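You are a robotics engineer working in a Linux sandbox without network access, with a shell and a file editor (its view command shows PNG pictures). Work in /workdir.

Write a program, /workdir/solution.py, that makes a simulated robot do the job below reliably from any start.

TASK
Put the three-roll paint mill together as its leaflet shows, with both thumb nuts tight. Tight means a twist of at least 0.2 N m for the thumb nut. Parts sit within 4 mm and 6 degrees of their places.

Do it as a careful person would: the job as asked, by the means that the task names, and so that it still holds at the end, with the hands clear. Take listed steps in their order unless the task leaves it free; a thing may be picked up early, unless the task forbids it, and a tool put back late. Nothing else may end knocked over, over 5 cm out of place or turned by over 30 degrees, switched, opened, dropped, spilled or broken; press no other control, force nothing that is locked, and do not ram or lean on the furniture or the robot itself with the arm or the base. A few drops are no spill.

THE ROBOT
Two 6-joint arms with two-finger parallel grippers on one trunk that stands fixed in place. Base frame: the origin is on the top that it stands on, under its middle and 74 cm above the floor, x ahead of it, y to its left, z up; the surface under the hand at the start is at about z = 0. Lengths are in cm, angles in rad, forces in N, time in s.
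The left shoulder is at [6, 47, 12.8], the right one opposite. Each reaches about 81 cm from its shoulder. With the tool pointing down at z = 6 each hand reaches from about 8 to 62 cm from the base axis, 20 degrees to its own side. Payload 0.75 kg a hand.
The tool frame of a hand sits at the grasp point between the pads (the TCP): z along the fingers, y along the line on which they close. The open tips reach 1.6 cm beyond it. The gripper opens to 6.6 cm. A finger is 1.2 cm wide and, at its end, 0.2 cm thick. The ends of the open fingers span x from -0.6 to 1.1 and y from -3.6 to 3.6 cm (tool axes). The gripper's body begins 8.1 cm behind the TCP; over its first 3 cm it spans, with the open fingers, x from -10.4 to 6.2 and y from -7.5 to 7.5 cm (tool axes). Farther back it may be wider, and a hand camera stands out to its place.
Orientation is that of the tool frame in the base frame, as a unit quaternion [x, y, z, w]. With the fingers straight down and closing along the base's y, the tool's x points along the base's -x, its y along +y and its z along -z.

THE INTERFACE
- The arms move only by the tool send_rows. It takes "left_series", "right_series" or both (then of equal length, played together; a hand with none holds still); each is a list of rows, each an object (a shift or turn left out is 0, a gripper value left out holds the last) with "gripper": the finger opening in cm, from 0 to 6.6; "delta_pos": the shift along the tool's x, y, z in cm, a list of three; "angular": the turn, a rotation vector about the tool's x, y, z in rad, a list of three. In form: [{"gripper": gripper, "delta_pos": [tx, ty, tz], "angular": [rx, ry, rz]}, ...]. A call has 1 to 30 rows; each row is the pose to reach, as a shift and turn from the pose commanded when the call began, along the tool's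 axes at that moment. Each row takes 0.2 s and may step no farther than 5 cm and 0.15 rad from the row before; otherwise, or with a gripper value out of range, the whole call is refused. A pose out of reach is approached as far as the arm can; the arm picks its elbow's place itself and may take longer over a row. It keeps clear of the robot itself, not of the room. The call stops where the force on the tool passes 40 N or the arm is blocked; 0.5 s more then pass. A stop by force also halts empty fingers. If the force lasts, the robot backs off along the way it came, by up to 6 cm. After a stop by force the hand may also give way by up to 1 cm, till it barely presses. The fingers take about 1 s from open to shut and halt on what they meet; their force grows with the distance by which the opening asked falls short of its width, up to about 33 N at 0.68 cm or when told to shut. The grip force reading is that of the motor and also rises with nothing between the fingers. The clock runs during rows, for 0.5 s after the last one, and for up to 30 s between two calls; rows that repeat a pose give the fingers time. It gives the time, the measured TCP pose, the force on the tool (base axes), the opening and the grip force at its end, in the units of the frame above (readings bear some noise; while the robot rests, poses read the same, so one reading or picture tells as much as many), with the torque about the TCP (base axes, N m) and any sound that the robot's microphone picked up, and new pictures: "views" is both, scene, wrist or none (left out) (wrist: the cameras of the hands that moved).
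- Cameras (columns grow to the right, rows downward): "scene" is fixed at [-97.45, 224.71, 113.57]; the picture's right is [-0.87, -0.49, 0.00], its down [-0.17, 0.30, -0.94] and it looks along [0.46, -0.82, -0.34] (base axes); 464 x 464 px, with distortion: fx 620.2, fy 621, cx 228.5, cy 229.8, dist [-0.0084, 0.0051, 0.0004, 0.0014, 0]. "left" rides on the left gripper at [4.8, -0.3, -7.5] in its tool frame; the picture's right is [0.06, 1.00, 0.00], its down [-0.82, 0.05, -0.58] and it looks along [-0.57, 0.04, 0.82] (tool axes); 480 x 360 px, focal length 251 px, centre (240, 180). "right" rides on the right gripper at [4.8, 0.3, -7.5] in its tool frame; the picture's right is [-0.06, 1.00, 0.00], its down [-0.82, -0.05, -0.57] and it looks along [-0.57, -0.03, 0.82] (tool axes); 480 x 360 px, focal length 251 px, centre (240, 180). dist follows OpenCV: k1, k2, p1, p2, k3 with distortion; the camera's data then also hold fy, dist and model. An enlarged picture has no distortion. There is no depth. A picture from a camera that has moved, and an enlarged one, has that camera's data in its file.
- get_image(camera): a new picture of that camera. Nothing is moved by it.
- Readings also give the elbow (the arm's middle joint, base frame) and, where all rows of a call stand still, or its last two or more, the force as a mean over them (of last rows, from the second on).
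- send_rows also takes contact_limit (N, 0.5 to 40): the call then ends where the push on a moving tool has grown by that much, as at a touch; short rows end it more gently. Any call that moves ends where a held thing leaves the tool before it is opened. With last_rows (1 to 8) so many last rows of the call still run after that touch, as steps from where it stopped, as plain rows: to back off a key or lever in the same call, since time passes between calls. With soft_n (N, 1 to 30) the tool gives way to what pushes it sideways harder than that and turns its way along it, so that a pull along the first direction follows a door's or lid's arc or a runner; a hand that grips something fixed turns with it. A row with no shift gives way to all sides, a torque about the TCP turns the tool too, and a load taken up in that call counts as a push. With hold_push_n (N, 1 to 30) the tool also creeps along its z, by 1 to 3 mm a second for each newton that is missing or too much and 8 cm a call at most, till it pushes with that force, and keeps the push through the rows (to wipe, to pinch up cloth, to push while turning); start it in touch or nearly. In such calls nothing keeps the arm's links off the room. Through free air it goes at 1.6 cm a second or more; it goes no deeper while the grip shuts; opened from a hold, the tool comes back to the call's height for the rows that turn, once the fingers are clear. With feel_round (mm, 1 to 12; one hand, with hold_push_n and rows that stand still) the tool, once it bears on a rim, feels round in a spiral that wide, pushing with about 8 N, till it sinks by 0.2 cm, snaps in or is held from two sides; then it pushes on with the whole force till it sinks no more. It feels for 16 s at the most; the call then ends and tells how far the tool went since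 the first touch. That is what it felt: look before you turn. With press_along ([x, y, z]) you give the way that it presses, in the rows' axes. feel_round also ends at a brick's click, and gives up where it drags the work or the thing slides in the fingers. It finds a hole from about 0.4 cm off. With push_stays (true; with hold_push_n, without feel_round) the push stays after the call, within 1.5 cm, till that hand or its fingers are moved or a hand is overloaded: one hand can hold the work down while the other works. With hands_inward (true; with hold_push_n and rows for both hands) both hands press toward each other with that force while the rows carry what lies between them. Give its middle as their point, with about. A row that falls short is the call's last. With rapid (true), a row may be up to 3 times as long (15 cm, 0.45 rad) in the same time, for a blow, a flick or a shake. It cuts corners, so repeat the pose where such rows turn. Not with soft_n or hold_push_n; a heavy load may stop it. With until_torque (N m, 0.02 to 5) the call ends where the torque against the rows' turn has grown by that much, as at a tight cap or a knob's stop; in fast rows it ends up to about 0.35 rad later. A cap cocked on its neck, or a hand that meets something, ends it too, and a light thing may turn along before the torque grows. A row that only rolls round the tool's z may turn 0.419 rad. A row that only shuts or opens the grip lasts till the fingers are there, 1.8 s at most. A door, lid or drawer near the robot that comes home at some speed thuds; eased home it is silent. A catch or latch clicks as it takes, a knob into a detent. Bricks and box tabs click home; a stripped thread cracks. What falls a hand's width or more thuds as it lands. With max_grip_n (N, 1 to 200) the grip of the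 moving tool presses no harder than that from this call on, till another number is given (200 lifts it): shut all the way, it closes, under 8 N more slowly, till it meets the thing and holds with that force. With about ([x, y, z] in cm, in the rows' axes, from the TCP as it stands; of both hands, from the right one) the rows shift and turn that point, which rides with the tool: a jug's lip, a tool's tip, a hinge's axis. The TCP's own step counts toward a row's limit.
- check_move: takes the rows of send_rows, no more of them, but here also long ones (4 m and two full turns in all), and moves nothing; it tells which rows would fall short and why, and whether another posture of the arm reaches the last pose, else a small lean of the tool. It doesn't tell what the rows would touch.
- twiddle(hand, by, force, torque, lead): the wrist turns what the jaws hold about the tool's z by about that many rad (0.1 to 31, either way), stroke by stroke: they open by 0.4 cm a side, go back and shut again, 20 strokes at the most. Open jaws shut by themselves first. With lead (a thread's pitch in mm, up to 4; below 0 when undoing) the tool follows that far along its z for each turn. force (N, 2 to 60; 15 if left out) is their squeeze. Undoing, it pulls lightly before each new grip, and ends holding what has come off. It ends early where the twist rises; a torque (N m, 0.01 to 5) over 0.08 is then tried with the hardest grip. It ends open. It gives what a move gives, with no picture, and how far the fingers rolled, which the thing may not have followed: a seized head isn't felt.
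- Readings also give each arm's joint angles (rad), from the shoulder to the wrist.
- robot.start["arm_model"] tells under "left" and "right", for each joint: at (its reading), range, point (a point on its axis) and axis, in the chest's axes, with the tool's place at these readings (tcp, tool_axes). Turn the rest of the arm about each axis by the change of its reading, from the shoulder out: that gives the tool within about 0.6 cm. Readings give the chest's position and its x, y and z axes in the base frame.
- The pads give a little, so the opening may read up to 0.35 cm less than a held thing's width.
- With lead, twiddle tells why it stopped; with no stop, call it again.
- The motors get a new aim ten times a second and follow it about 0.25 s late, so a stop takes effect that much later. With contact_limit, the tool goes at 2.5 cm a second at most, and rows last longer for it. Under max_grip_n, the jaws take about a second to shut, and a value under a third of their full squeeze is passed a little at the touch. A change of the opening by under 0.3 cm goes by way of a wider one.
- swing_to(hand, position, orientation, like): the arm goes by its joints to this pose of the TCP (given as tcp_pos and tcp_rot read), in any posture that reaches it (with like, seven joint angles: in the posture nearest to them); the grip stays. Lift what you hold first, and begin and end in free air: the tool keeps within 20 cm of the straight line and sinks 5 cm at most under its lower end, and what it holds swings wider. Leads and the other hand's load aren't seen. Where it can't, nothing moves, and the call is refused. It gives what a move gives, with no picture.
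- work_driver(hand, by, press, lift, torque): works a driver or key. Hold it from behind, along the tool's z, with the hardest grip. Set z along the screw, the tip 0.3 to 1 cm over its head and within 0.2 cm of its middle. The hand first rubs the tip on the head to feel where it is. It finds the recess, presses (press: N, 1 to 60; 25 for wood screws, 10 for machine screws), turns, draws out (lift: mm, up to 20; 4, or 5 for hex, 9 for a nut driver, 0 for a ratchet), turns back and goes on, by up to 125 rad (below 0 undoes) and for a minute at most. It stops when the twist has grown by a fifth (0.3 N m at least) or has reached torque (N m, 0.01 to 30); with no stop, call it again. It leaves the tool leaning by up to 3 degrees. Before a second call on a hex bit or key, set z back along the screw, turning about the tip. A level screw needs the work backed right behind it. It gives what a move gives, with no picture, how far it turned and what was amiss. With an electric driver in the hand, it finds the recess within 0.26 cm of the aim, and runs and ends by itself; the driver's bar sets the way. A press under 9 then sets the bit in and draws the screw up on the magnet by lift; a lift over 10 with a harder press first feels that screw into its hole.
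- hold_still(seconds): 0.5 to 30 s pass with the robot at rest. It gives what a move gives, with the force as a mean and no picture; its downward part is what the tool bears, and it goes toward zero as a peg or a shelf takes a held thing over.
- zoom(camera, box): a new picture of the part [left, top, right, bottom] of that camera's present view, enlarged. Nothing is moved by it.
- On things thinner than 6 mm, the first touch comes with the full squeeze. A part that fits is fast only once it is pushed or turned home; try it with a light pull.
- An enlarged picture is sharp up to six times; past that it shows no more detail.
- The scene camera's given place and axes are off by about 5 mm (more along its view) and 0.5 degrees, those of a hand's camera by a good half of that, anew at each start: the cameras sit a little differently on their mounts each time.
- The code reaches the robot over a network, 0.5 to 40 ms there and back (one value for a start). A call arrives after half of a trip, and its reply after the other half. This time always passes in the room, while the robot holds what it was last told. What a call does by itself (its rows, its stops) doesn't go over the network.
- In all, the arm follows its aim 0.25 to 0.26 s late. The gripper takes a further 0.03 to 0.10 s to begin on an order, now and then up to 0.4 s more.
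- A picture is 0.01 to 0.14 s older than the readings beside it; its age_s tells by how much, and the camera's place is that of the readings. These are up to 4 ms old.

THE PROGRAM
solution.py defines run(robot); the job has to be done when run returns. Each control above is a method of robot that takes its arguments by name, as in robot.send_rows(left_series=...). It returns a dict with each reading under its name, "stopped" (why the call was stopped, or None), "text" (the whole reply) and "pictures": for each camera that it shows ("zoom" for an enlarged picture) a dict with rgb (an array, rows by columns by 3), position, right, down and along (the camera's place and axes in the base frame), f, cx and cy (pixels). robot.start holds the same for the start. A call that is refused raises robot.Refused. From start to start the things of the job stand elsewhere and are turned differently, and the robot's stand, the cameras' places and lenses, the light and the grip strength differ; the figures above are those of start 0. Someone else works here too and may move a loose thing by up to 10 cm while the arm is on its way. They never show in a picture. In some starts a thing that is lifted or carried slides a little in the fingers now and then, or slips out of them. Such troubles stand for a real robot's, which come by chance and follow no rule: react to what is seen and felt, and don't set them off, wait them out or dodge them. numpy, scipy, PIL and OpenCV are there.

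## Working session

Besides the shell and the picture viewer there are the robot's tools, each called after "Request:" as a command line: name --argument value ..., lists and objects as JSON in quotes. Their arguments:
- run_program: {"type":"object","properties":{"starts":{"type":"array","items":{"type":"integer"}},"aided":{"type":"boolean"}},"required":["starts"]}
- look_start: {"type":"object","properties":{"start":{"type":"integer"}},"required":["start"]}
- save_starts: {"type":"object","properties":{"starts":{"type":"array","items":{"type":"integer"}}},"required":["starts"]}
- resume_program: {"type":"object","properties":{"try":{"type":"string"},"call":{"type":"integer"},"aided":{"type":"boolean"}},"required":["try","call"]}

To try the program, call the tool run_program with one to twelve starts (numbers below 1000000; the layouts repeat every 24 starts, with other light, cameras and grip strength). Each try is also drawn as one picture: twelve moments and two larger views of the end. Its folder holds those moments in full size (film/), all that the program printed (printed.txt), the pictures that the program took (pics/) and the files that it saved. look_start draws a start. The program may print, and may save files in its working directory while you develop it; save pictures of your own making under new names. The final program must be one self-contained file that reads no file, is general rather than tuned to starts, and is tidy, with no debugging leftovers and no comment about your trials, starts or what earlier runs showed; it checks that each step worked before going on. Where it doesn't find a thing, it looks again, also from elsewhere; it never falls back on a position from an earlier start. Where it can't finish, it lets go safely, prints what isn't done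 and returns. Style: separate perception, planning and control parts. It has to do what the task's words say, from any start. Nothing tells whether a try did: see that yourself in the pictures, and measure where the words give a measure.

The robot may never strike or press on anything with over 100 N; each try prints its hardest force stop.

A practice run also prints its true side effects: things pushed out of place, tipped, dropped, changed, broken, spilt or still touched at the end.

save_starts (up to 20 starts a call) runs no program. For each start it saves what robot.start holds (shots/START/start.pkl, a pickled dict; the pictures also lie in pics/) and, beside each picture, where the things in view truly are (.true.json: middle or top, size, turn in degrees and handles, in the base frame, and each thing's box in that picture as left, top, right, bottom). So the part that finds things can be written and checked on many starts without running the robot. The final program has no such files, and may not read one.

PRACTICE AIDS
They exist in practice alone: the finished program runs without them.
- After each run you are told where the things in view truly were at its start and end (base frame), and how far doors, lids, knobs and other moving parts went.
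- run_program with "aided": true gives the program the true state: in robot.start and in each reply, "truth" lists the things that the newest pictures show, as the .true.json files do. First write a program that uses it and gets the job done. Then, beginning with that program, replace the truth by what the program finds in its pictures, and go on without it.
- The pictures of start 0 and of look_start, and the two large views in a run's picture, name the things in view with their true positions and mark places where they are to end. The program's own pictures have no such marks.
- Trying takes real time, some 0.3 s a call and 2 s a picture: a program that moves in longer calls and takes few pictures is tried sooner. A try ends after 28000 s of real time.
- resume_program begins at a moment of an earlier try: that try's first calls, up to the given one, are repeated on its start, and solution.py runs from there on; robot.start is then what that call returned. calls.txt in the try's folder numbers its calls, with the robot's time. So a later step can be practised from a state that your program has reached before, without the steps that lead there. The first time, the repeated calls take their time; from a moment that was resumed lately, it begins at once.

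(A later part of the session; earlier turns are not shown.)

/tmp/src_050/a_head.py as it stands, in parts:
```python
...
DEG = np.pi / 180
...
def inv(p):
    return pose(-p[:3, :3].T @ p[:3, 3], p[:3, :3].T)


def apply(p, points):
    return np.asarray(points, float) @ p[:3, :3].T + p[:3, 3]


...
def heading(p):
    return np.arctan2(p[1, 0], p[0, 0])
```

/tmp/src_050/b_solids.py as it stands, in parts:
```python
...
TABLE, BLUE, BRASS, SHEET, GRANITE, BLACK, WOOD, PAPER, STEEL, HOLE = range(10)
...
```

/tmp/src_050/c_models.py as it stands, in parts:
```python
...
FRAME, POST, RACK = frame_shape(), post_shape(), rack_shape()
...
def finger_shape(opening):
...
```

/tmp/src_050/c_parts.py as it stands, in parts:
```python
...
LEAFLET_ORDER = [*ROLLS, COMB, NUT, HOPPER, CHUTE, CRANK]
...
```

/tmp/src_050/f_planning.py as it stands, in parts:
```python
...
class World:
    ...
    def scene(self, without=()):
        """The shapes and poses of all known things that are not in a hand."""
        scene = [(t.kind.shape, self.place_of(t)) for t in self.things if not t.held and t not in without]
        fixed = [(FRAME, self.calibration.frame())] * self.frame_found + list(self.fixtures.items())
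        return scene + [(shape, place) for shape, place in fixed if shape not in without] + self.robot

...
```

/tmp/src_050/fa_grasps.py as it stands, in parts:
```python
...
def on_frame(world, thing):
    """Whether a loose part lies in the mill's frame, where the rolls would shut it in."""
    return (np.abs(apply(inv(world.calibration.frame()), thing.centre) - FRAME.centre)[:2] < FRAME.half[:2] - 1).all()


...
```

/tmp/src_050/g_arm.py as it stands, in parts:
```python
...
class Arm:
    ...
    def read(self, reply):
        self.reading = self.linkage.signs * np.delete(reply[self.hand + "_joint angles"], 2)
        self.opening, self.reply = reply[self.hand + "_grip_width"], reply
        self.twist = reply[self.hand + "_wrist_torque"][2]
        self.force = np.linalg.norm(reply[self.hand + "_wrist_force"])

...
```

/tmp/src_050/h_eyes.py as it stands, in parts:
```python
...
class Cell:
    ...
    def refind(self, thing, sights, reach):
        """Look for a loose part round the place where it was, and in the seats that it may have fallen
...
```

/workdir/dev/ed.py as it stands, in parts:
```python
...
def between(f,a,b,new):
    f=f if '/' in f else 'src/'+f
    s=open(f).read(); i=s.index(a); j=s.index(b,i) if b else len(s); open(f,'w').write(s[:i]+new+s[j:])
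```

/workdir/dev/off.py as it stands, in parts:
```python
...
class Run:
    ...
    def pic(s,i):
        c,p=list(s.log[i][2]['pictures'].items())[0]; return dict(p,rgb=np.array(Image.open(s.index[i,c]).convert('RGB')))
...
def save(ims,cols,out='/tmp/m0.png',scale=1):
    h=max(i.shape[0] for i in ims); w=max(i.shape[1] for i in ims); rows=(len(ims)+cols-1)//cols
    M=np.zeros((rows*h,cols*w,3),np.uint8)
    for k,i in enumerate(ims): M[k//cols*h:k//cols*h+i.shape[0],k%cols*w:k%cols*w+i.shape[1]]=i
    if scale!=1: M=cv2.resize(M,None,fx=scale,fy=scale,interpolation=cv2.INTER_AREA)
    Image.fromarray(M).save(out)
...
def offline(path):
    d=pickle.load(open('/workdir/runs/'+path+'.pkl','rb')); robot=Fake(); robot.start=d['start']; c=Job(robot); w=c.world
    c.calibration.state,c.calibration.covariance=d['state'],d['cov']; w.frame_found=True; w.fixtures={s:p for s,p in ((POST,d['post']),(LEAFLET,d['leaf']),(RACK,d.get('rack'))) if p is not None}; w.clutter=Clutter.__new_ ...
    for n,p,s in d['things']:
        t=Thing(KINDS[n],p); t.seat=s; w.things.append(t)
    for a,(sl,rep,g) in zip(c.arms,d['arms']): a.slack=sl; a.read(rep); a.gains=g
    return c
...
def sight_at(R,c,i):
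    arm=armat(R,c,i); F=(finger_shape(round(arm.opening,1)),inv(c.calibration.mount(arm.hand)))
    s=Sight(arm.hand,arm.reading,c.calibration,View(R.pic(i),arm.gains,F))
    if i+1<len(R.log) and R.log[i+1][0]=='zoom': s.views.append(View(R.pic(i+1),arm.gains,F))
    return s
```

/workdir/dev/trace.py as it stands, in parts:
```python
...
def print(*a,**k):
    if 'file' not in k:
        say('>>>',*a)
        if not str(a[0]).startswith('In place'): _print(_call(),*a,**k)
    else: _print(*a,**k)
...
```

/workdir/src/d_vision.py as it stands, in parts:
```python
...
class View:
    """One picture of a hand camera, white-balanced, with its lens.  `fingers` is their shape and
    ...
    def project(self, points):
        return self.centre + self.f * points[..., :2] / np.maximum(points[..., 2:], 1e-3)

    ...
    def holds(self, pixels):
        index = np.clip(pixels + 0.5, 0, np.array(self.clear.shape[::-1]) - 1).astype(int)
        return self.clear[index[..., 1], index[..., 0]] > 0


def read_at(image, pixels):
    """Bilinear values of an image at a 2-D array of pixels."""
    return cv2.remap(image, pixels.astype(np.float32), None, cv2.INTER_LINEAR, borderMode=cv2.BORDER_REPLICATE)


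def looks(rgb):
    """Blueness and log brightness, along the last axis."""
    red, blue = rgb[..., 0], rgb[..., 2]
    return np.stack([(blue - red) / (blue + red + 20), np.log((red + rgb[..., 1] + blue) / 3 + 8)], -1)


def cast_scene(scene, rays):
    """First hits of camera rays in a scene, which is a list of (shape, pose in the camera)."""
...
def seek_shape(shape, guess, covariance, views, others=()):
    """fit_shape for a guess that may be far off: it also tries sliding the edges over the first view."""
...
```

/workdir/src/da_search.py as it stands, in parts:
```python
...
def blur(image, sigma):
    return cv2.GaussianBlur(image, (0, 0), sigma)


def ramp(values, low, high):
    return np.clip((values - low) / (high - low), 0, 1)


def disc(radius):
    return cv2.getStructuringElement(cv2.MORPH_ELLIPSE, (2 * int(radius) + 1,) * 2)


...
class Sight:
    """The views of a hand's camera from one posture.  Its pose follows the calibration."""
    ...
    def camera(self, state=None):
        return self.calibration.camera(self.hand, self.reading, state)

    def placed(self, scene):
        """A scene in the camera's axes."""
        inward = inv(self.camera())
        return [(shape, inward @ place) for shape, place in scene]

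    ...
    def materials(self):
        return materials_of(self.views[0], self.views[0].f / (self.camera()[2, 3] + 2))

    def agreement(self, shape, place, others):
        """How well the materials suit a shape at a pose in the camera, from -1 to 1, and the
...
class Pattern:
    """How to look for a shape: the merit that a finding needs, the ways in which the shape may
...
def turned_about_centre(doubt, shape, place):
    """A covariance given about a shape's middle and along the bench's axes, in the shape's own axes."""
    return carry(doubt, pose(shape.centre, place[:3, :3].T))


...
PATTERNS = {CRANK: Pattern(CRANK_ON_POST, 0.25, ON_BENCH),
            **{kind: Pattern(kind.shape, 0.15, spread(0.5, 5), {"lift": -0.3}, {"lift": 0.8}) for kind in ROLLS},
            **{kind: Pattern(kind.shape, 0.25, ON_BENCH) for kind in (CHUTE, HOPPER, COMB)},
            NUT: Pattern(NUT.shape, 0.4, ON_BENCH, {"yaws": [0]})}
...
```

View /tmp/m0.png

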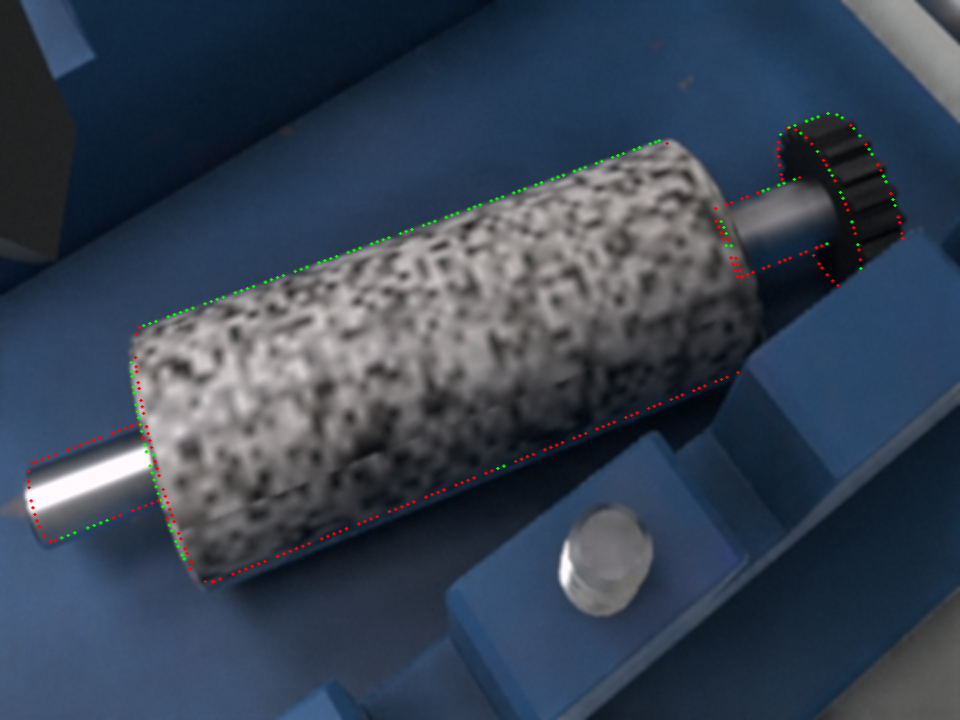

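```bash
cd /workdir; cp /tmp/src_050/d_vision.py src/d_vision.py; grep -a "refind black" runs/04[1-9]*/trace.txt runs/050*/trace.txt | grep "\[3[0-9.]* *-[0-9.]* *[23]\." | cut -c1-170 | head -30; cat > /tmp/a.py <<'E'
exec(open('/workdir/dev/off.py').read())
for run in ('050_start51','050_start68','050_start58','041_start10','041_start15','045_start27','049_start20'):
    try: R=Run(run); c=offline(run+'/ck0c'); w=c.world
    except Exception as e: print(run,e); continue
    th=[t for t in w.things if on_frame(w,t)][0]; p0=th.place.copy()
    end=pickle.load(open(R.dir+'/ck0c.pkl','rb'))['call']
    calls=[i for i in range(end+1,end+13) if R.log[i][0]=='get_image'][:4 if run in('050_start51','050_start68') else 2]
    S=[sight_at(R,c,i) for i in calls]
    for k in range(len(S)-1):
        th.place=p0.copy(); E=[]
        _e=Pattern.examine
        def ex(p,*a,**k):
            r=_e(p,*a,**k); E.append((round(r.merit,2),round(heading(r.place)/DEG))); return r
        Pattern.examine=ex
        print(run,th.kind.name,c.refind(th,S[k:k+2],16),[(float(a),b) for a,b in E],th.centre); Pattern.examine=_e
E
time python3 /tmp/a.py
```

```text
runs/041_start10/trace.txt:71   refind black-gear roll True [0.23] [33.99 -2.3   3.25] y11 up [-0. -0.  1.] moved 0.1 true [34.8, -2.4, 3.2] y12 t0
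runs/041_start15/trace.txt:70   refind black-gear roll True [0.27] [32.61 -4.12  3.15] y-28 up [-0. -0.  1.] moved 0.1 true [32.7, -4.2, 3.2] y-29 t0
runs/045_start27/trace.txt:73   refind black-gear roll True [0.19] [32.76 -4.94  3.02] y166 up [ 0. -0.  1.] moved 0.1 true [32.9, -5.2, 3.2] y166 t0
runs/045_start27/trace.txt:81   refind black-gear roll True [0.18] [32.74 -4.89  3.03] y166 up [ 0. -0.  1.] moved 0.1 true [32.9, -5.2, 3.2] y166 t0
runs/045_start27/trace.txt:89   refind black-gear roll True [0.18] [32.77 -4.91  3.01] y166 up [0. 0. 1.] moved 0.0 true [32.9, -5.2, 3.2] y166 t0
runs/045_start27/trace.txt:97   refind black-gear roll True [0.19] [32.77 -4.87  3.03] y166 up [ 0. -0.  1.] moved 0.0 true [32.9, -5.2, 3.2] y166 t0
runs/045_start27/trace.txt:105   refind black-gear roll True [0.18] [32.77 -4.88  3.06] y166 up [ 0. -0.  1.] moved 0.0 true [32.9, -5.2, 3.2] y166 t0
runs/045_start27/trace.txt:113   refind black-gear roll True [0.19] [32.72 -4.85  3.  ] y166 up [-0. -0.  1.] moved 0.1 true [32.9, -5.2, 3.2] y166 t0
runs/047_start27/trace.txt:73   refind black-gear roll True [0.17] [32.75 -4.91  3.05] y166 up [-0. -0.  1.] moved 0.1 true [32.9, -5.2, 3.2] y166 t0
runs/047_start27/trace.txt:95   refind black-gear roll True [0.18] [32.78 -4.89  3.02] y166 up [-0.  0.  1.] moved 0.1 true [32.9, -5.2, 3.2] y166 t0
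runs/047_start27/trace.txt:125   refind black-gear roll True [0.27] [30.38 -3.55  3.05] y-178 up [-0. -0.  1.] moved 0.9 true [30.6, -3.8, 3.2] y-180 t6
runs/048_start33/trace.txt:589   refind black-gear roll False [0] [30.09 -3.34  3.24] y-176 up [-0.  -0.1  1. ] moved 0.0 true [33.5, -3.5, 7.3] y-90 t11
runs/048_start33/trace.txt:592   refind black-gear roll False [0] [30.09 -3.34  3.24] y-176 up [-0.  -0.1  1. ] moved 0.0 true [33.5, -3.5, 7.3] y-90 t11
runs/048_start33/trace.txt:595   refind black-gear roll False [0] [30.09 -3.34  3.24] y-176 up [-0.  -0.1  1. ] moved 0.0 true [33.5, -3.5, 7.3] y-90 t11
runs/050_start51/trace.txt:71   refind black-gear roll False [0] [32.91 -5.    3.13] y166 up [-0.  0.  1.] moved 0.0 true [32.9, -5.2, 3.2] y166 t0
runs/050_start51/trace.txt:74   refind black-gear roll False [0] [32.91 -5.    3.13] y166 up [-0.  0.  1.] moved 0.0 true [32.9, -5.2, 3.2] y166 t0
runs/050_start51/trace.txt:77   refind black-gear roll False [0] [32.91 -5.    3.13] y166 up [-0.  0.  1.] moved 0.0 true [32.9, -5.2, 3.2] y166 t0
runs/050_start51/trace.txt:240   refind black-gear roll False [0] [32.92 -5.14  3.02] y170 up [ 0. -0.  1.] moved 0.0 true [32.9, -5.2, 3.2] y166 t0
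runs/050_start51/trace.txt:243   refind black-gear roll False [0] [32.92 -5.14  3.02] y170 up [ 0. -0.  1.] moved 0.0 true [32.9, -5.2, 3.2] y166 t0
runs/050_start51/trace.txt:246   refind black-gear roll False [0] [32.92 -5.14  3.02] y170 up [ 0. -0.  1.] moved 0.0 true [32.9, -5.2, 3.2] y166 t0
runs/050_start51/trace.txt:362   refind black-gear roll False [0] [32.95 -5.43  3.01] y167 up [0. 0. 1.] moved 0.0 true [32.9, -5.2, 3.2] y166 t0
runs/050_start51/trace.txt:365   refind black-gear roll False [0] [32.95 -5.43  3.01] y167 up [0. 0. 1.] moved 0.0 true [32.9, -5.2, 3.2] y166 t0
runs/050_start51/trace.txt:368   refind black-gear roll False [0] [32.95 -5.43  3.01] y167 up [0. 0. 1.] moved 0.0 true [32.9, -5.2, 3.2] y166 t0
runs/050_start51/trace.txt:447   refind black-gear roll False [0] [32.96 -5.17  3.02] y170 up [ 0. -0.  1.] moved 0.0 true [32.9, -5.2, 3.2] y166 t0
runs/050_start51/trace.txt:450   refind black-gear roll False [0] [32.96 -5.17  3.02] y170 up [ 0. -0.  1.] moved 0.0 true [32.9, -5.2, 3.2] y166 t0
runs/050_start51/trace.txt:453   refind black-gear roll False [0] [32.96 -5.17  3.02] y170 up [ 0. -0.  1.] moved 0.0 true [32.9, -5.2, 3.2] y166 t0
runs/050_start58/trace.txt:73   refind black-gear roll True [0.19] [33.93 -2.33  3.23] y11 up [-0. -0.  1.] moved 0.1 true [34.8, -2.4, 3.2] y12 t0
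runs/050_start58/trace.txt:100   refind black-gear roll True [0.19] [30.94 -2.69  3.37] y11 up [0. 0. 1.] moved 3.0 true [31.8, -2.8, 3.2] y11 t6
runs/050_start68/trace.txt:71   refind black-gear roll False [0] [32.18 -3.56  3.11] y-155 up [-0.  0.  1.] moved 0.0 true [31.8, -3.9, 3.2] y-156 t0
runs/050_start68/trace.txt:74   refind black-gear roll False [0] [32.18 -3.56  3.11] y-155 up [-0.  0.  1.] moved 0.0 true [31.8, -3.9, 3.2] y-156 t0
050_start51 black-gear roll False [(0.11, -104), (0.11, -104), (0.1, -104), (0.02, 77), (0.01, 76), (0.11, -104)] [32.91 -5.    3.13]
050_start51 black-gear roll False [(0.12, -104), (0.12, -104), (0.12, -104), (0.06, 76), (0.05, 76), (0.12, -104)] [32.91 -5.    3.13]
050_start51 black-gear roll True [(0.16, -104), (0.14, -104), (0.16, -104), (0.09, 75), (0.08, 76), (0.16, -104)] [32.79 -4.96  3.11]
050_start68 black-gear roll True [(0.2, -66), (0.19, -66), (0.19, -66), (0.05, 113), (0.03, 114), (0.2, -66)] [31.93 -3.77  3.33]
050_start68 black-gear roll True [(0.16, -65), (0.17, -66), (0.16, -66), (0.05, 113), (0.05, 114), (0.17, -66)] [32.12 -3.35  3.05]
050_start68 black-gear roll True [(0.16, -66), (0.17, -66), (0.16, -66), (0.07, 114), (0.07, 113), (0.16, -66)] [31.88 -3.46  3.23]
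050_start58 black-gear roll True [(0.21, 102), (0.21, 101), (0.17, 101), (0.11, -78), (0.11, -78), (0.21, 102)] [33.93 -2.33  3.23]
041_start10 black-gear roll True [(0.31, 102), (0.27, 101), (0.31, 102), (0.22, -78), (0.22, -78), (0.31, 102)] [34.01 -2.3   3.27]
041_start15 black-gear roll True [(0.3, 62), (0.3, 62), (0.31, 62), (0.15, -118), (0.15, -118), (0.31, 62)] [32.67 -4.16  3.13]
045_start27 black-gear roll True [(0.22, -104), (0.21, -104), (0.22, -104), (0.07, 77), (0.06, 77), (0.22, -104)] [32.76 -4.94  3.01]
049_start20 [Errno 2] No such file or directory: '/workdir/runs/049_start20/log.pkl'
real	0m12.563s
user	0m12.626s
sys	0m0.092s
```

```bash
cd /workdir; cat > /tmp/a.py <<'E'
exec(open('/workdir/dev/off.py').read())
ims=[]
import inspect
for run in ('050_start51','050_start68'):
    R=Run(run); c=offline(run+'/ck0c'); w=c.world
    th=[t for t in w.things if 'black' in t.kind.name][0]
    calls=[i for i in range(66,82) if R.log[i][0]=='get_image'][:4]
    for i in calls:
        s=sight_at(R,c,i); others=s.placed(w.scene([th])); shape=th.kind.shape
        pl=inv(s.camera())@th.place
        f=seek_shape(th.kind.shape,pl,turned_about_centre(PATTERNS[th.kind].doubt,th.kind.shape,th.place),s.views,others)
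        place=f.place; self=s
        view = self.views[0]
        corners = view.project(apply(place, shape.corners))
        low, high = corners.min(0) - 7, corners.max(0) + 7
        pixels = np.stack(np.meshgrid(*np.linspace(low, high, 44).T), -1)
        rays = view.rays(pixels).reshape(-1, 3)
        depth, material = (a.reshape(44, 44) for a in cast_scene([(shape, place)], rays)[:2])
        other_depth = cast_scene(others, rays)[0].reshape(44, 44)
        shown = view.holds(pixels) & (depth < other_depth + 0.5)
        size = 1 + 2 * np.round(66 / (high - low)[::-1]).astype(int)
        inner = ndimage.minimum_filter(material, size) == ndimage.maximum_filter(material, size)
        parts = [read_at(self.materials[m], pixels)[shown & inner & (material == m)] for m in range(BLUE, STEEL)]
        print(run,i,'score %.2f'%f.score,np.round(s.agreement(th.kind.shape,f.place,others),2),[(len(p),round(float(p.mean()),2)) for p in parts if len(p)])
        if run=='050_start51':
            lo=low.astype(int)-10; hi=high.astype(int)+10
            m=s.materials
            a=np.hstack([np.clip(view.raw,0,255)[lo[1]:hi[1],lo[0]:hi[0]],255*np.dstack([m[GRANITE],m[5],m[BLUE]])[lo[1]:hi[1],lo[0]:hi[0]]]).astype(np.uint8)
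            ims.append(cv2.resize(a,None,fx=2,fy=2))
save(ims,2)
E
time python3 /tmp/a.py
```

```text
050_start51 67 score 0.44 [0.36 0.99] [(494, 0.69), (30, 0.63)]
050_start51 70 score 0.42 [0.15 1.  ] [(423, 0.54), (43, 0.67)]
050_start51 73 score 0.42 [0.49 1.  ] [(346, 0.73), (7, 0.87)]
050_start51 76 score 0.37 [0.33 0.95] [(339, 0.64), (2, 0.97)]
050_start68 67 score 0.46 [0.55 1.  ] [(409, 0.76), (19, 0.85)]
050_start68 70 score 0.37 [0.37 1.  ] [(618, 0.64), (52, 0.84)]
050_start68 73 score 0.40 [0.45 1.  ] [(460, 0.72), (13, 0.79)]
050_start68 76 score 0.37 [0.36 1.  ] [(301, 0.64), (6, 0.98)]
real	0m1.584s
user	0m1.716s
sys	0m0.068s
```

View /tmp/m0.png

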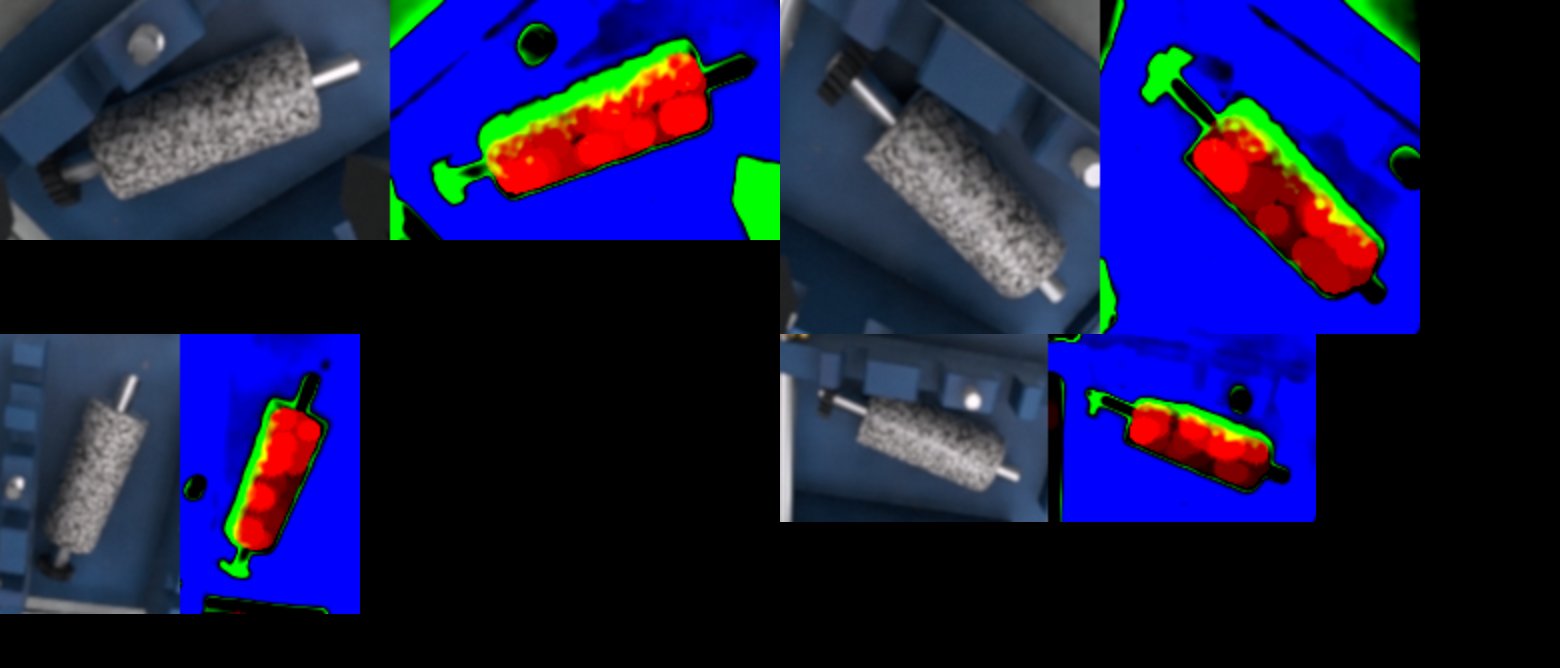

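```bash
cd /workdir; cat > /tmp/a.py <<'E'
exec(open('/workdir/dev/off.py').read())
shapes={k.name:k.shape for k in LEAFLET_ORDER}; shapes.update(frame=FRAME,post=POST,rack=RACK)
D=pickle.load(open('/tmp/meas.pkl','rb')); runs={}
old=materials_of
def variant(sat,grow,dark=42):
    def f(view,ppc):
        M=old(view,ppc)
        soft = blur(view.raw, 1.1)
        tint, brightness = looks(soft)[..., 0], soft.mean(2)
        light, grain = looks(view.raw)[..., 1], max(1.0, ppc / 9)
        rough = blur(cv2.medianBlur(np.abs(blur(light, 0.5 * grain) - blur(light, 1.5 * grain)), 5), grain)
        grey=ramp(np.abs(tint), 0.14, 0.09)
        g=ramp(M[GRANITE],*sat)
        if grow: g=np.maximum(g,cv2.dilate(g,disc(grow*ppc))*grey*ramp(rough,0.015,0.035)*ramp(brightness,dark+50,dark+30))
        M[GRANITE]=g; return M
    return f
V=[old,variant((0.1,0.6),0),variant((0.1,0.6),0.8),variant((0.1,0.6),1.2),variant((0.1,0.6),1.2,60),variant((0.1,0.6),1.2,500)]
class C:
    def __init__(s,cam): s.cam=cam
    def camera(s,*a): return s.cam
for run in ('050_start51','050_start68'):
    R=Run(run); c=offline(run+'/ck0c'); w=c.world
    th=[t for t in w.things if 'black' in t.kind.name][0]
    for i in [i for i in range(66,82) if R.log[i][0]=='get_image'][:4]:
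        row=[]
        s=sight_at(R,c,i); others=s.placed(w.scene([th])); shape=th.kind.shape
        fit=seek_shape(shape,inv(s.camera())@th.place,turned_about_centre(PATTERNS[th.kind].doubt,shape,th.place),s.views,others)
        for f in V:
            materials_of=f; s=sight_at(R,c,i)
            row.append(s.agreement(shape,fit.place,others)[0])
        print(run,i,np.round(row,2))
out=[]
for name,n in D:
    if 'roll' not in n['shape']: continue
    if name not in runs: runs={name:Run(name)}
    R=runs[name]
    try: v=View(R.pic(n['call']),n['gains'],(finger_shape(round(n['opening'],1)),inv(n['mount'])))
    except Exception as e: continue
    row=[]
    for f in V:
        materials_of=f
        s=Sight('left',None,C(n['camera']),v)
        row.append(s.agreement(shapes[n['shape']],n['place'],[(shapes[a],p) for a,p in n['others']])[0])
    out.append(row)
    if row[3]<0.3: print(name,n['call'],n['shape'],np.round(row,2))
print(np.percentile(out,[1,5,10,25,50,75],axis=0).round(2))
E
time python3 /tmp/a.py
```

```text
050_start51 67 [0.36 0.48 0.72 0.77 0.78 0.78]
050_start51 70 [0.15 0.39 0.57 0.59 0.63 0.72]
050_start51 73 [0.49 0.71 0.84 0.84 0.85 0.89]
050_start51 76 [0.33 0.58 0.72 0.73 0.74 0.8 ]
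050_start68 67 [0.55 0.71 0.9  0.91 0.91 0.92]
050_start68 70 [0.37 0.61 0.82 0.83 0.84 0.87]
050_start68 73 [0.45 0.72 0.83 0.83 0.84 0.88]
050_start68 76 [0.36 0.64 0.77 0.77 0.79 0.86]
048_start26 111 two-gear roll [0.65 0.6  0.37 0.3  0.26 0.23]
048_start33 208 two-gear roll [0.17 0.23 0.24 0.24 0.22 0.09]
048_start33 471 black-gear roll [-0.46 -0.44 -0.37 -0.35 -0.35 -0.34]
050_start58 78 black-gear roll [-0.02  0.04  0.09  0.09  0.11  0.15]
[[0.18 0.25 0.27 0.26 0.23 0.11]
 [0.52 0.49 0.44 0.44 0.41 0.32]
 [0.57 0.55 0.54 0.53 0.49 0.39]
 [0.68 0.71 0.69 0.69 0.67 0.59]
 [0.78 0.81 0.8  0.8  0.79 0.8 ]
 [0.87 0.9  0.89 0.89 0.9  0.89]]
real	0m45.424s
user	0m44.569s
sys	0m1.028s
```

```bash
cd /workdir; python3 - <<'E'
exec(open('dev/ed.py').read())
between('da_search.py',"    grey, warm = ramp(np.abs(tint)","\n\nclass Sight","""    grey, warm, coarse = ramp(np.abs(tint), 0.14, 0.09), ramp(tint, -0.12, -0.24), ramp(rough, 0.015, 0.035)
    bench = ramp(np.abs(tint), 0.022, 0.012) * ramp(rough, 0.03, 0.015) * ramp(brightness, 55, 85)
    sheet, dark = grey * ramp(tint, 0.014, 0.028) * ramp(brightness, 25, 45), grey * ramp(brightness, 105, 70)
    speckled = grey * coarse * ramp(tint, 0.02, 0.005) * ramp(blur(brightness, 0.2 * pixels_per_cm), 42, 65)
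    patch = disc(0.8 * pixels_per_cm)
    granite = ramp(cv2.morphologyEx(speckled, cv2.MORPH_OPEN, patch), 0.1, 0.6)
    shaded_granite = cv2.dilate(granite, patch) * dark * coarse
    return [bench, ramp(tint, 0.14, 0.26), warm * ramp(green, 0.01, 0.04), sheet, np.maximum(granite, shaded_granite),
            dark, warm * ramp(green, 0.04, 0.01), 1 - bench]
""")
E
(time python3 dev/resurvey.py 050_start51 050_start68 050_start58 050_start62 041_start15 041_start10 045_start27 045_start17 045_start18 045_start19 048_start26 > /tmp/r1.txt) 2>/tmp/t1 &
python3 dev/resurvey.py 041_start4 041_start5 042_start11 042_start6 042_start7 042_start8 044_start12 044_start13 044_start14 048_start30 048_start33 048_start38 > /tmp/r2.txt; wait; cat /tmp/r1.txt /tmp/r2.txt /tmp/t1
```

```text
050_start51 27 10 10 [] ['0.51/0.16', '0.61/0.15', '0.38/0.26']
050_start68 27 10 10 [] ['0.50/0.14', '0.41/0.17', '0.43/0.25']
050_start58 27 10 10 [] ['0.43/0.22', '0.68/0.17', '0.45/0.22']
050_start62 27 10 10 [] ['0.55/0.28', '0.65/0.26', '0.47/0.35']
041_start15 27 10 10 [] ['0.68/0.23', '0.51/0.20', '0.58/0.32']
041_start10 27 10 10 [] ['0.46/0.22', '0.67/0.18', '0.38/0.32']
045_start27 27 10 10 [] ['0.70/0.21', '0.65/0.20', '0.48/0.30']
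045_start17 27 10 10 [] ['0.54/0.16', '0.54/0.13', '0.59/0.41']
045_start18 27 10 10 ['two-gear roll', 'black-gear roll'] ['0.30/0.15', '0.53/0.11', '0.49/0.46']
045_start19 27 10 10 [] ['0.48/0.23', '0.68/0.20', '0.46/0.21']
048_start26 27 10 10 [] ['0.65/0.41', '0.64/0.29', '0.61/0.45']
041_start4 27 10 10 [] ['0.70/0.09', '0.57/0.21', '0.56/0.28']
041_start5 27 10 10 [] ['0.69/0.20', '0.63/0.15', '0.59/0.29']
042_start11 27 10 10 ['black-gear roll'] ['0.56/0.19', '0.73/0.09', '0.54/0.37']
042_start6 27 10 10 [] ['0.52/0.24', '0.59/0.24', '0.65/0.45']
042_start7 27 10 10 [] ['0.71/0.23', '0.60/0.25', '0.58/0.36']
042_start8 27 10 10 [] ['0.69/0.26', '0.58/0.17', '0.71/0.32']
044_start12 27 10 10 [] ['0.66/0.27', '0.58/0.30', '0.70/0.34']
044_start13 27 10 10 [] ['0.65/0.14', '0.55/0.22', '0.62/0.37']
044_start14 27 10 10 [] ['0.56/0.26', '0.62/0.24', '0.53/0.26']
048_start30 27 10 10 [] ['0.58/0.24', '0.65/0.24', '0.65/0.43']
048_start33 27 10 10 [] ['0.59/0.19', '0.54/0.26', '0.63/0.47']
048_start38 27 10 10 [] ['0.57/0.30', '0.54/0.28', '0.51/0.34']

real	3m55.734s
user	3m52.509s
sys	0m0.943s
```

```bash
cd /workdir; cat src/f_planning.py src/fa_grasps.py
```

```text
# ======================================================================================
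# Planning: what stands where, and ways round it
# ======================================================================================


class Thing:
    """A part: loose at `place`, in the mill at `seat` (in the mill's axes), or in a hand.  Once it has
    been handled, it may lie in any of its rests."""

    def __init__(self, kind, place, handled=False):
        self.kind, self.place, self.seat, self.held, self.handled = kind, place, None, False, handled

    @property
    def centre(self):
        return apply(self.place, self.kind.shape.centre)


class World:
    """What is known of the bench."""

    def __init__(self, calibration):
        self.calibration, self.things = calibration, []
        self.frame_found, self.fixtures, self.clutter, self.tries = False, {}, None, []
        self.robot = [(TRUNK, pose())] + [(ARM_BASE, pose(k.shoulder)) for k in calibration.linkages.values()]

    def place_of(self, thing):
        return thing.place if thing.seat is None else self.calibration.frame() @ thing.seat

    def grounded(self, kind, place):
        """A part's pose, raised if it would be sunk in the bench or in the frame's foot."""
        points = apply(inv(self.calibration.frame()) @ place, kind.points)
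        foot = FRAME.solids[0].corners
        over_foot = ((points > foot.min(0) + 0.5) & (points < foot.max(0) - 0.5))[:, :2].all(1)
        return shifted(place, max(0, (over_foot * foot[:, 2].max() - points[:, 2]).max()) * Z)

    def tried(self, arm, tool):
        """How often an arm has tried to take or put a part with its tool about there."""
        return sum(other is arm and np.less(gap(tool, place), (2.0, 0.3)).all() for other, place in self.tries)

    def loose(self, kind=None):
        return [t for t in self.things if t.seat is None and not t.held and kind in (None, t.kind)]

    def seated_at(self, seat):
        return next((t for t in self.things if t.seat is not None and gap(t.seat, seat)[0] < 0.5), None)

    def scene(self, without=()):
        """The shapes and poses of all known things that are not in a hand."""
        scene = [(t.kind.shape, self.place_of(t)) for t in self.things if not t.held and t not in without]
        fixed = [(FRAME, self.calibration.frame())] * self.frame_found + list(self.fixtures.items())
        return scene + [(shape, place) for shape, place in fixed if shape not in without] + self.robot

    def obstacles(self, without=()):
        """The scene and the walls.  Till the leaflet is found, all of the bench's rear is avoided."""
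        rear = [] if LEAFLET in self.fixtures else [(LEAFLET, pose((46, y, 0))) for y in (-21, 21)]
        return self.scene(without) + rear + [(WALLS, self.calibration.frame())] * self.frame_found


class Room:
    """Tells how much room one arm has, with the other arm at `beside`, or else parked."""

    LINK_RADII = np.array([4.0, 4.0, 4.5, 6.0] + [4.0] * 8)
    FOOT_GUARD = 13.0  # the robot lets no hand come nearer than this to the foot of an arm
    FAR = 4.0

    def __init__(self, world, arm, opening=None, load=None, without=(), beside=None, berth=0.0):
        """load is the points of a held part, in the tool's axes; berth is added round the gripper's body."""
        self.linkage, self.clutter = arm.linkage, world.clutter
        self.obstacles = [(shape, inv(place), apply(place, shape.centre)) for shape, place in world.obstacles(without)]
        self.hand = hand_points(round(arm.opening if opening is None else opening, 1))
        self.points = self.hand if load is None else np.vstack([self.hand, load])
        self.radii = berth * (self.points[:, 2] < -7)
        self.feet = np.array([[*one.linkage.shoulder[:2], 2.0] for one in (arm, arm.other)])
        _, _, wrist, tool = chain = arm.other.linkage.chain(arm.other.parking if beside is None else beside)
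        self.other = np.vstack([self.link_points(arm.other.linkage, *chain[:3]),
                                apply(tool, HAND_BODY.corners), np.linspace(wrist, tool[:3, 3], 5)])

    @staticmethod
    def link_points(linkage, corner, elbow, wrist):
        return np.vstack([np.linspace(linkage.shoulder, corner, 7)[3:], np.linspace(elbow, wrist, 8)])

    def __call__(self, joints):
        corner, elbow, wrist, tool = self.linkage.chain(joints)
        links, carried = self.link_points(self.linkage, corner, elbow, wrist), apply(tool, self.points)
        room = min(cdist(carried, links[:4]).min() - self.LINK_RADII[0],
                   cdist(carried[:len(self.hand)], self.feet).min() - self.FOOT_GUARD)
        return min(room, self.around(np.vstack([carried, links]), np.r_[self.radii, self.LINK_RADII]))

    def of_hand(self, tool):
        return self.around(apply(tool, self.points), self.radii)

    def around(self, points, radius):
        """The room round some balls."""
        room = min(self.FAR, points[:, 2].min(), (cdist(points, self.other).min(1) - radius).min() - self.LINK_RADII[0])
        for shape, inward, centre in self.obstacles:
            near = np.flatnonzero(((points - centre) ** 2).sum(1) < (shape.radius + radius + room) ** 2)
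            if len(near):
                distance = shape.distance(apply(inward, points[near]), radius[near] + room)
                room = min(room, (distance - radius[near]).min())
        return room if self.clutter is None else min(room, (self.clutter.distance(points) - radius).min())


JOINT_REACH = np.array([55, 55, 45, 20, 20, 12])


def joint_distance(a, b):
    """About how far a point of the arm moves at most between two joint vectors."""
    return np.linalg.norm((b - a) * JOINT_REACH, axis=-1)


def joint_line(a, b, stride):
    """Joint vectors from a (left out) to b, a stride apart at most."""
    return np.linspace(a, b, 1 + max(1, int(np.ceil(joint_distance(a, b) / stride))))[1:]


def grow_trees(start, goal, allowed, draws):
    """A path of allowed joint vectors, from two trees that grow toward the draws and each other, or None."""
    def grow(tree, aim, most):
        path = min(tree, key=lambda path: joint_distance(path[-1], aim))
        for joints in joint_line(path[-1], aim, 1.5)[:most]:
            if not allowed(joints):
                break
            path = path + [joints]
        tree.append(path)
        return path

    trees = [[start]], [[goal]]
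    for turn, draw in enumerate(draws):
        first = grow(trees[turn % 2], draw, 10)
        second = grow(trees[1 - turn % 2], first[-1], None)
        if joint_distance(first[-1], second[-1]) < 1e-6:
            return second + first[::-1] if turn % 2 else first + second[::-1]
    return None


def plan_route(room, start, goal):
    """Waypoints from start to goal in joint space, with as wide a berth as can be found, or None."""
    ends, random = [(q, room(q) - 0.2) for q in (start, goal)], np.random.default_rng(0)

    def allowed(joints):
        needed = min([margin] + [least + 0.12 * margin * joint_distance(joints, end) for end, least in ends])
        return room(joints) > needed

    def draws(count):
        yield goal
        for scatter in np.linspace(0.15, 0.9, count):
            joints = start + random.uniform(-0.1, 1.1) * (goal - start)
            joints += scatter * random.normal(size=6) * [0.5, 0.5, 0.7, 0.3, 0.7, 0.5]
            if joints[4] > 0 and room.linkage.solve(room.linkage.tool(joints), 0.05) is not None:
                yield joints

    for margin, count in ((2.0, 200), (1.0, 300), (0.4, 600)):
        path, route = grow_trees(start, goal, allowed, draws(count)), [start]
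        while path:
            ahead = range(len(path) - 1, 0, -3)
            k = next((k for k in ahead if all(map(allowed, joint_line(route[-1], path[k], 1.5)))), 0)
            route, path = route + [path[k]], path[k + 1:]
        if len(route) > 1:
            return route[1:]
    return None


SIGHT_LINE = unit([-0.3, 0, 1])


def plan_viewpoint(room, mount, point, distance, spin=0.0, lean=0.0):
    """Joints from which the hand's camera has a point above the fingertips in its picture.

    The tool is to lean outward from the shoulder and spin about its own axis about as much as asked."""
    away = point - room.linkage.shoulder
    outward, choices = np.arctan2(away[1], away[0]), []
    for tilt, toward, turn, scale in itertools.product((0, -0.3, 0.3, 0.55, 0.8), (0, -0.9, 0.9),
                                                       np.arange(-2.4, 2.5, 0.4), (1, 1.25)):
        axes = rot(Z * (outward + toward)) @ rot(-Y * tilt) @ rot(Z * (turn - toward)) @ DOWN
        cost = abs(turn - spin) + 3 * abs(tilt - lean) + abs(toward) + 5 * (scale - 1)
        choices.append((cost, pose(point - axes @ (mount[:3, 3] + scale * distance * SIGHT_LINE), axes)))
    for _, tool in sorted(choices, key=lambda choice: choice[0]):
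        joints = room.linkage.solve(tool, 0.1)
        if joints is not None and room(joints) > 3.0:
            return joints
    return None
# ======================================================================================
# Planning: how to take a part and where to put it
# ======================================================================================

HOVER, RETREAT, RELEASE, SKIM, EASE = 6.0, 3.5, 0.5, 0.5, 14 * DEG
AWKWARD = 4.0  # the cost of a take that leaves the fingers hardly any room


def nearest(arms, point):
    return min(arms, key=lambda arm: np.linalg.norm(arm.linkage.shoulder - point))


def line_room(room, start, end, count=4):
    """The least room on a straight move; far below zero where it is out of reach."""
    path = [room.linkage.solve(between(start, end, share), 0.06) for share in np.linspace(0, 1, count)]
    return -9.0 if any(joints is None for joints in path) else min(map(room, path))


class Take:
    """How an arm takes a part: the grip, the opening on the way in, and the shifts that lead out."""

    def __init__(self, arm, grip, opening, way_out, cost):
        self.arm, self.grip, self.opening, self.way_out, self.cost = arm, grip, opening, way_out, cost


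class Transfer:
    """A take, and where the part goes: to a seat, short of which it is let go if the fingers have
    no room there, or else to a place on the bench."""

    def __init__(self, take, seat=None, short=0.0, place=None):
        self.take, self.seat, self.short, self.place = take, seat, short, place


def ways_out(world, thing):
    """Ways to lift a part, the simplest first.  One that lies under something is first drawn aside."""
    pegs = [world.fixtures.get(POST), world.calibration.frame() @ CRANK.seats[0]]
    if thing.kind is CRANK and any(peg is not None and gap(thing.place, peg)[0] < 2.5 for peg in pegs):
        off = thing.place[:3, :3] @ CRANK.way_in
        return [[off, off + 5 * Z]]
    sides = [length * rot(Z * (heading(thing.place) + angle))[:, 0]
             for length in (1.5, 3, 4.5) for angle in np.arange(8) * np.pi / 4]
    return ([[height * Z] for height in (5, 8, 11, 14)]
            + [[side + 0.3 * Z, side + height * Z] for side in sides for height in (5, 13)])


def plan_way_out(world, arm, thing, grip):
    tool = thing.place @ grip.tool
    room = Room(world, arm, grip.width, apply(inv(grip.tool), thing.kind.points), [thing])
    least = min(0, line_room(room, tool, tool, 1)) - 0.15
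    for clear, way in itertools.product((1.2, 0.4), ways_out(world, thing)):
        poses = [tool] + [shifted(tool, shift) for shift in way]
        if line_room(room, poses[-1], poses[-1], 1) > clear + grip.droop and all(
                line_room(room, a, b, 2 + int(gap(a, b)[0] / 0.8)) > least for a, b in itertools.pairwise(poses)):
            return way
    return None


def plan_take(world, arm, thing, grip, lifting=True):
    """How an arm can take a part with a grip, or None.  A lack of room adds to the cost."""
    tool = thing.place @ grip.tool
    shut = line_room(Room(world, arm, grip.width, without=[thing]), tool, tool, 1)
    choices = []
    for spare in (spare for spare in (2.0, 1.4, 0.9) if spare <= grip.spare and shut > -0.1):
        opening = min(FULL_OPENING, grip.width + spare)
        least = min(shut, line_room(Room(world, arm, opening, without=[thing]), tool, tool @ pose(-Z * HOVER), 6))
        if least > -0.1:
            choices.append((2 * max(0, 0.5 - least) + 10 * max(0, 0.05 - least) + 0.3 * (2.0 - spare), opening))
        if least >= min(shut, 0.5):
            break
    way_out = choices and (plan_way_out(world, arm, thing, grip) if lifting else [SKIM * Z])
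    if not way_out:
        return None
    cost, opening = min(choices)
    cost += max(0, -line_room(Room(world, arm, opening, without=[thing], berth=1.2), tool, tool @ pose(-Z * HOVER), 3))
    return Take(arm, grip, opening, way_out, cost + 0.3 * (len(way_out) - 1) + world.tried(arm, tool))


def plan_put(world, arm, thing, grip, seat):
    """How far short of a seat the part has to be let go; None if the hand can't put it there."""
    frame, kind = world.calibration.frame(), thing.kind
    tool, way = frame @ seat @ grip.tool, frame[:3, :3] @ kind.way_in
    room = Room(world, arm, grip.width + RELEASE, without=[thing])
    for short in np.arange(0, kind.fall + 0.01, 0.1):
        end = shifted(tool, short * unit(way))
        if line_room(room, end, end, 1) > -0.05:
            least = min(line_room(room, end, shifted(tool, way + 1.5 * Z), 5),
                        line_room(room, end, end @ pose(-Z * RETREAT)))
            return short if least > -0.05 else None
    return None


def plan_transfer(world, arms, thing, seat, limit=np.inf):
    """The cheapest way for one hand to take a part and put it in a seat, or None."""
    kind, choices = thing.kind, []
    for arm, grip in itertools.product(arms, kind.grips):
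        take = thing.place @ grip.tool
        if grip.use == MOUNTS and slant(take) < 1.0 and arm.linkage.solve(take, 0.06) is not None:
            for turn in kind.turns:
                put = world.calibration.frame() @ seat @ turn @ grip.tool
                joints = arm.linkage.solve(put, 0.06)
                if joints is not None:
                    strain = 0.05 * abs(joints[5]) + 2 * max(0, 0.9 - joints[2]) + 0.5 * world.tried(arm, put)
                    choices.append((grip.cost + slant(take) + slant(put) + strain, arm, grip, seat @ turn))
    best, takes = None, {}
    for cost, arm, grip, turned in sorted(choices, key=lambda choice: choice[0]):
        if cost >= limit:
            break
        if (arm, grip) not in takes:
            takes[arm, grip] = plan_take(world, arm, thing, grip)
        take = takes[arm, grip]
        short = plan_put(world, arm, thing, grip, turned) if take and cost + take.cost < limit else None
        if short is not None and cost + take.cost + 0.5 * short < limit:
            best, limit = Transfer(take, turned, short), cost + take.cost + 0.5 * short
    return best


def free_places(world, thing, rest, arms):
    """Poses in which a part can lie on the bench in a rest, the handiest for these arms and roomiest first."""
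    frame = world.calibration.frame()
    cells = np.stack(np.meshgrid(np.arange(-4, 72), np.arange(-70, 44), [1.5], indexing="ij"), -1).reshape(76, 114, 3)
    points = cells.reshape(-1, 3)
    reserved = [(kind.shape, shifted(frame @ kind.seats[0], -2 * Z)) for kind in (CHUTE, CRANK)]
    others = [other.distance(apply(inv(place), points), 5) for other, place in world.obstacles([thing]) + reserved]
    free = np.min([points[:, 0] - 2, world.clutter.distance(points) - 1.5, *others], axis=0).reshape(cells.shape[:2])
    spots = cells[12:-12:2, 12:-12:2].reshape(-1, 3) * [1, 1, 0]
    stretch = np.abs(cdist(spots[:, :2], [arm.linkage.shoulder[:2] for arm in arms]) - 36).max(1)
    choices = []
    for turn in turns_about(Z, range(0, 360, 30)):
        lying = resting(thing.kind.shape, (turn @ rest)[:3, :3])
        index = np.round(spots[:, None] + apply(lying, thing.kind.points) - cells[0, 0]).astype(int)
        room = free[index[..., 0], index[..., 1]].min(1)
        costs = np.maximum(stretch, 12) - 3 * np.minimum(room, 4)
        choices += [(costs[k], shifted(lying, spots[k])) for k in np.flatnonzero(room > 1.5)]
    return [place for _, place in sorted(choices, key=lambda choice: choice[0])]


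def eased(kind, place, grip):
    """A resting pose, tipped a little if the tool is then more upright.  The part falls back by itself."""
    tool = place @ grip.tool
    tip = rot(unit(np.cross(tool[:3, 2], -Z)) * np.clip(slant(tool) - 0.65, 0, EASE))
    tipped = pose(place[:3, 3], tip @ place[:3, :3])
    return shifted(tipped, -Z * apply(tipped, kind.shape.corners)[:, 2].min())


def grips_for(kind, rank):
    """The grips with which a part can be put down in a rest of this rank."""
    return [grip for grip in kind.grips if grip.use >= LIFTS and slant(kind.rest_for(grip, rank) @ grip.tool) < 1.1]


def plan_set_down(world, arms, thing, seat, takes, rank):
    """A place on the bench to which one of these takes can bring a part, in a rest of this rank, and
    from which it can be mounted or turned further."""
    kind, before = thing.kind, thing.place
    mounter = nearest(arms, (world.calibration.frame() @ seat)[:3, 3])
    onward_grips, choices = grips_for(kind, rank - 1) if rank else [], []
    for take in takes[:4]:
        room, count = Room(world, take.arm, take.grip.width + RELEASE, without=[thing], berth=1.5), len(choices)
        places = free_places(world, thing, kind.rest_for(take.grip, rank), [take.arm, mounter])
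        for order, place in enumerate(places[:1500]):
            tool = eased(kind, place, take.grip) @ take.grip.tool
            if len(choices) < count + 10 and slant(tool) < 0.9 and not world.tried(take.arm, tool) and all(
                    line_room(room, tool, shifted(tool, HOVER * way)) > 0 for way in (Z, -tool[:3, 2])):
                choices.append((take.cost + order / 200 + 0.1 * (len(choices) - count), take, place))
    try:
        for tried, (_, take, thing.place) in enumerate(sorted(choices, key=lambda choice: choice[0])[:25]):
            limit = 1.8 + 0.2 * tried
            if (any(onward.cost < limit for onward in handy_takes(world, arms, thing, onward_grips)) if rank
                    else plan_transfer(world, arms, thing, seat, limit)):
                return Transfer(take, place=eased(kind, thing.place, take.grip))
    finally:
        thing.place = before
    return None


def handy_takes(world, arms, thing, grips, lifting=True):
    """The best few takes of a part with these grips."""
    choices = [(grip.cost + slant(thing.place @ grip.tool), arm, grip) for arm in arms for grip in grips
               if slant(thing.place @ grip.tool) < 1.0 and arm.linkage.solve(thing.place @ grip.tool, 0.06) is not None]
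    takes = []
    for cost, arm, grip in sorted(choices, key=lambda choice: choice[0]):
        take = len(takes) < 8 and plan_take(world, arm, thing, grip, lifting)
        if take:
            take.cost += cost
            takes.append(take)
    takes.sort(key=lambda take: take.cost)
    return [take for take in takes if take.cost < takes[0].cost + 0.8]


def plan_relay(world, arms, thing, seat):
    """How to carry a part to a better place on the bench, turning it up if it has fallen over, or None."""
    for rank in range(thing.kind.rank(thing.place) + 1):
        takes = handy_takes(world, arms, thing, grips_for(thing.kind, rank))
        transfer = takes and plan_set_down(world, arms, thing, seat, takes, rank)
        if transfer:
            return transfer
    return None


def longest_slide(room, thing, take, way, yaw):
    """Where a part lies when it is slid one way as far as there is room, 5 cm at most, and turned; or None."""
    middle = pose(thing.centre)
    turned = middle @ pose(rotation=rot(Z * yaw)) @ inv(middle) @ thing.place
    start = shifted(thing.place, SKIM * Z) @ take.grip.tool
    least = min(0.1, room.of_hand(start) - 0.1)
    for length in np.arange(5, 0.3, -0.15):
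        place = shifted(turned, length * way)
        end = shifted(place, SKIM * Z) @ take.grip.tool
        if room.of_hand(end) > 0.1 and all(room.of_hand(between(start, end, k / 6)) > least for k in range(1, 6)):
            return place if line_room(room, start, end) > least - 0.1 else None
    return None


def plan_slide(world, arms, thing, limit):
    """How to slide a part a little way, to where it can be lifted at less than this cost, or None."""
    takes, before = handy_takes(world, arms, thing, thing.kind.grips, False), thing.place
    rooms = [Room(world, take.arm, take.opening, apply(inv(take.grip.tool), thing.kind.points), [thing])
             for take in takes]
    best, lifts = None, grips_for(thing.kind, thing.kind.rank(before))
    for yaw, way in itertools.product(LEANS, turns_about(Z, range(0, 360, 30))):
        places = ((take, longest_slide(room, thing, take, way[:3, 0], yaw)) for take, room in zip(takes, rooms))
        take, place = next(((take, place) for take, place in places if place is not None), (None, None))
        if take and abs(yaw) + 1.5 < limit:
            thing.place = place
            cost = abs(yaw) + min([onward.cost for onward in handy_takes(world, arms, thing, lifts)], default=np.inf)
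            thing.place = before
            if cost < limit:
                best, limit = Transfer(take, place=place), cost
    return best


def on_frame(world, thing):
    """Whether a loose part lies in the mill's frame, where the rolls would shut it in."""
    return (np.abs(apply(inv(world.calibration.frame()), thing.centre) - FRAME.centre)[:2] < FRAME.half[:2] - 1).all()


def plan_twist(linkage, axis, hold, roll):
    """The joints that have the tool at `hold` in these axes, turned about their z till the wrist has this roll."""
    angle = 0.0
    for _ in range(3):
        joints = linkage.solve(axis @ pose(rotation=rot(Z * angle)) @ hold, roll_free=True)
        if joints is None:
            raise Trouble("the stud is out of the arm's reach")
        angle += joints[5] - roll
    return joints
```

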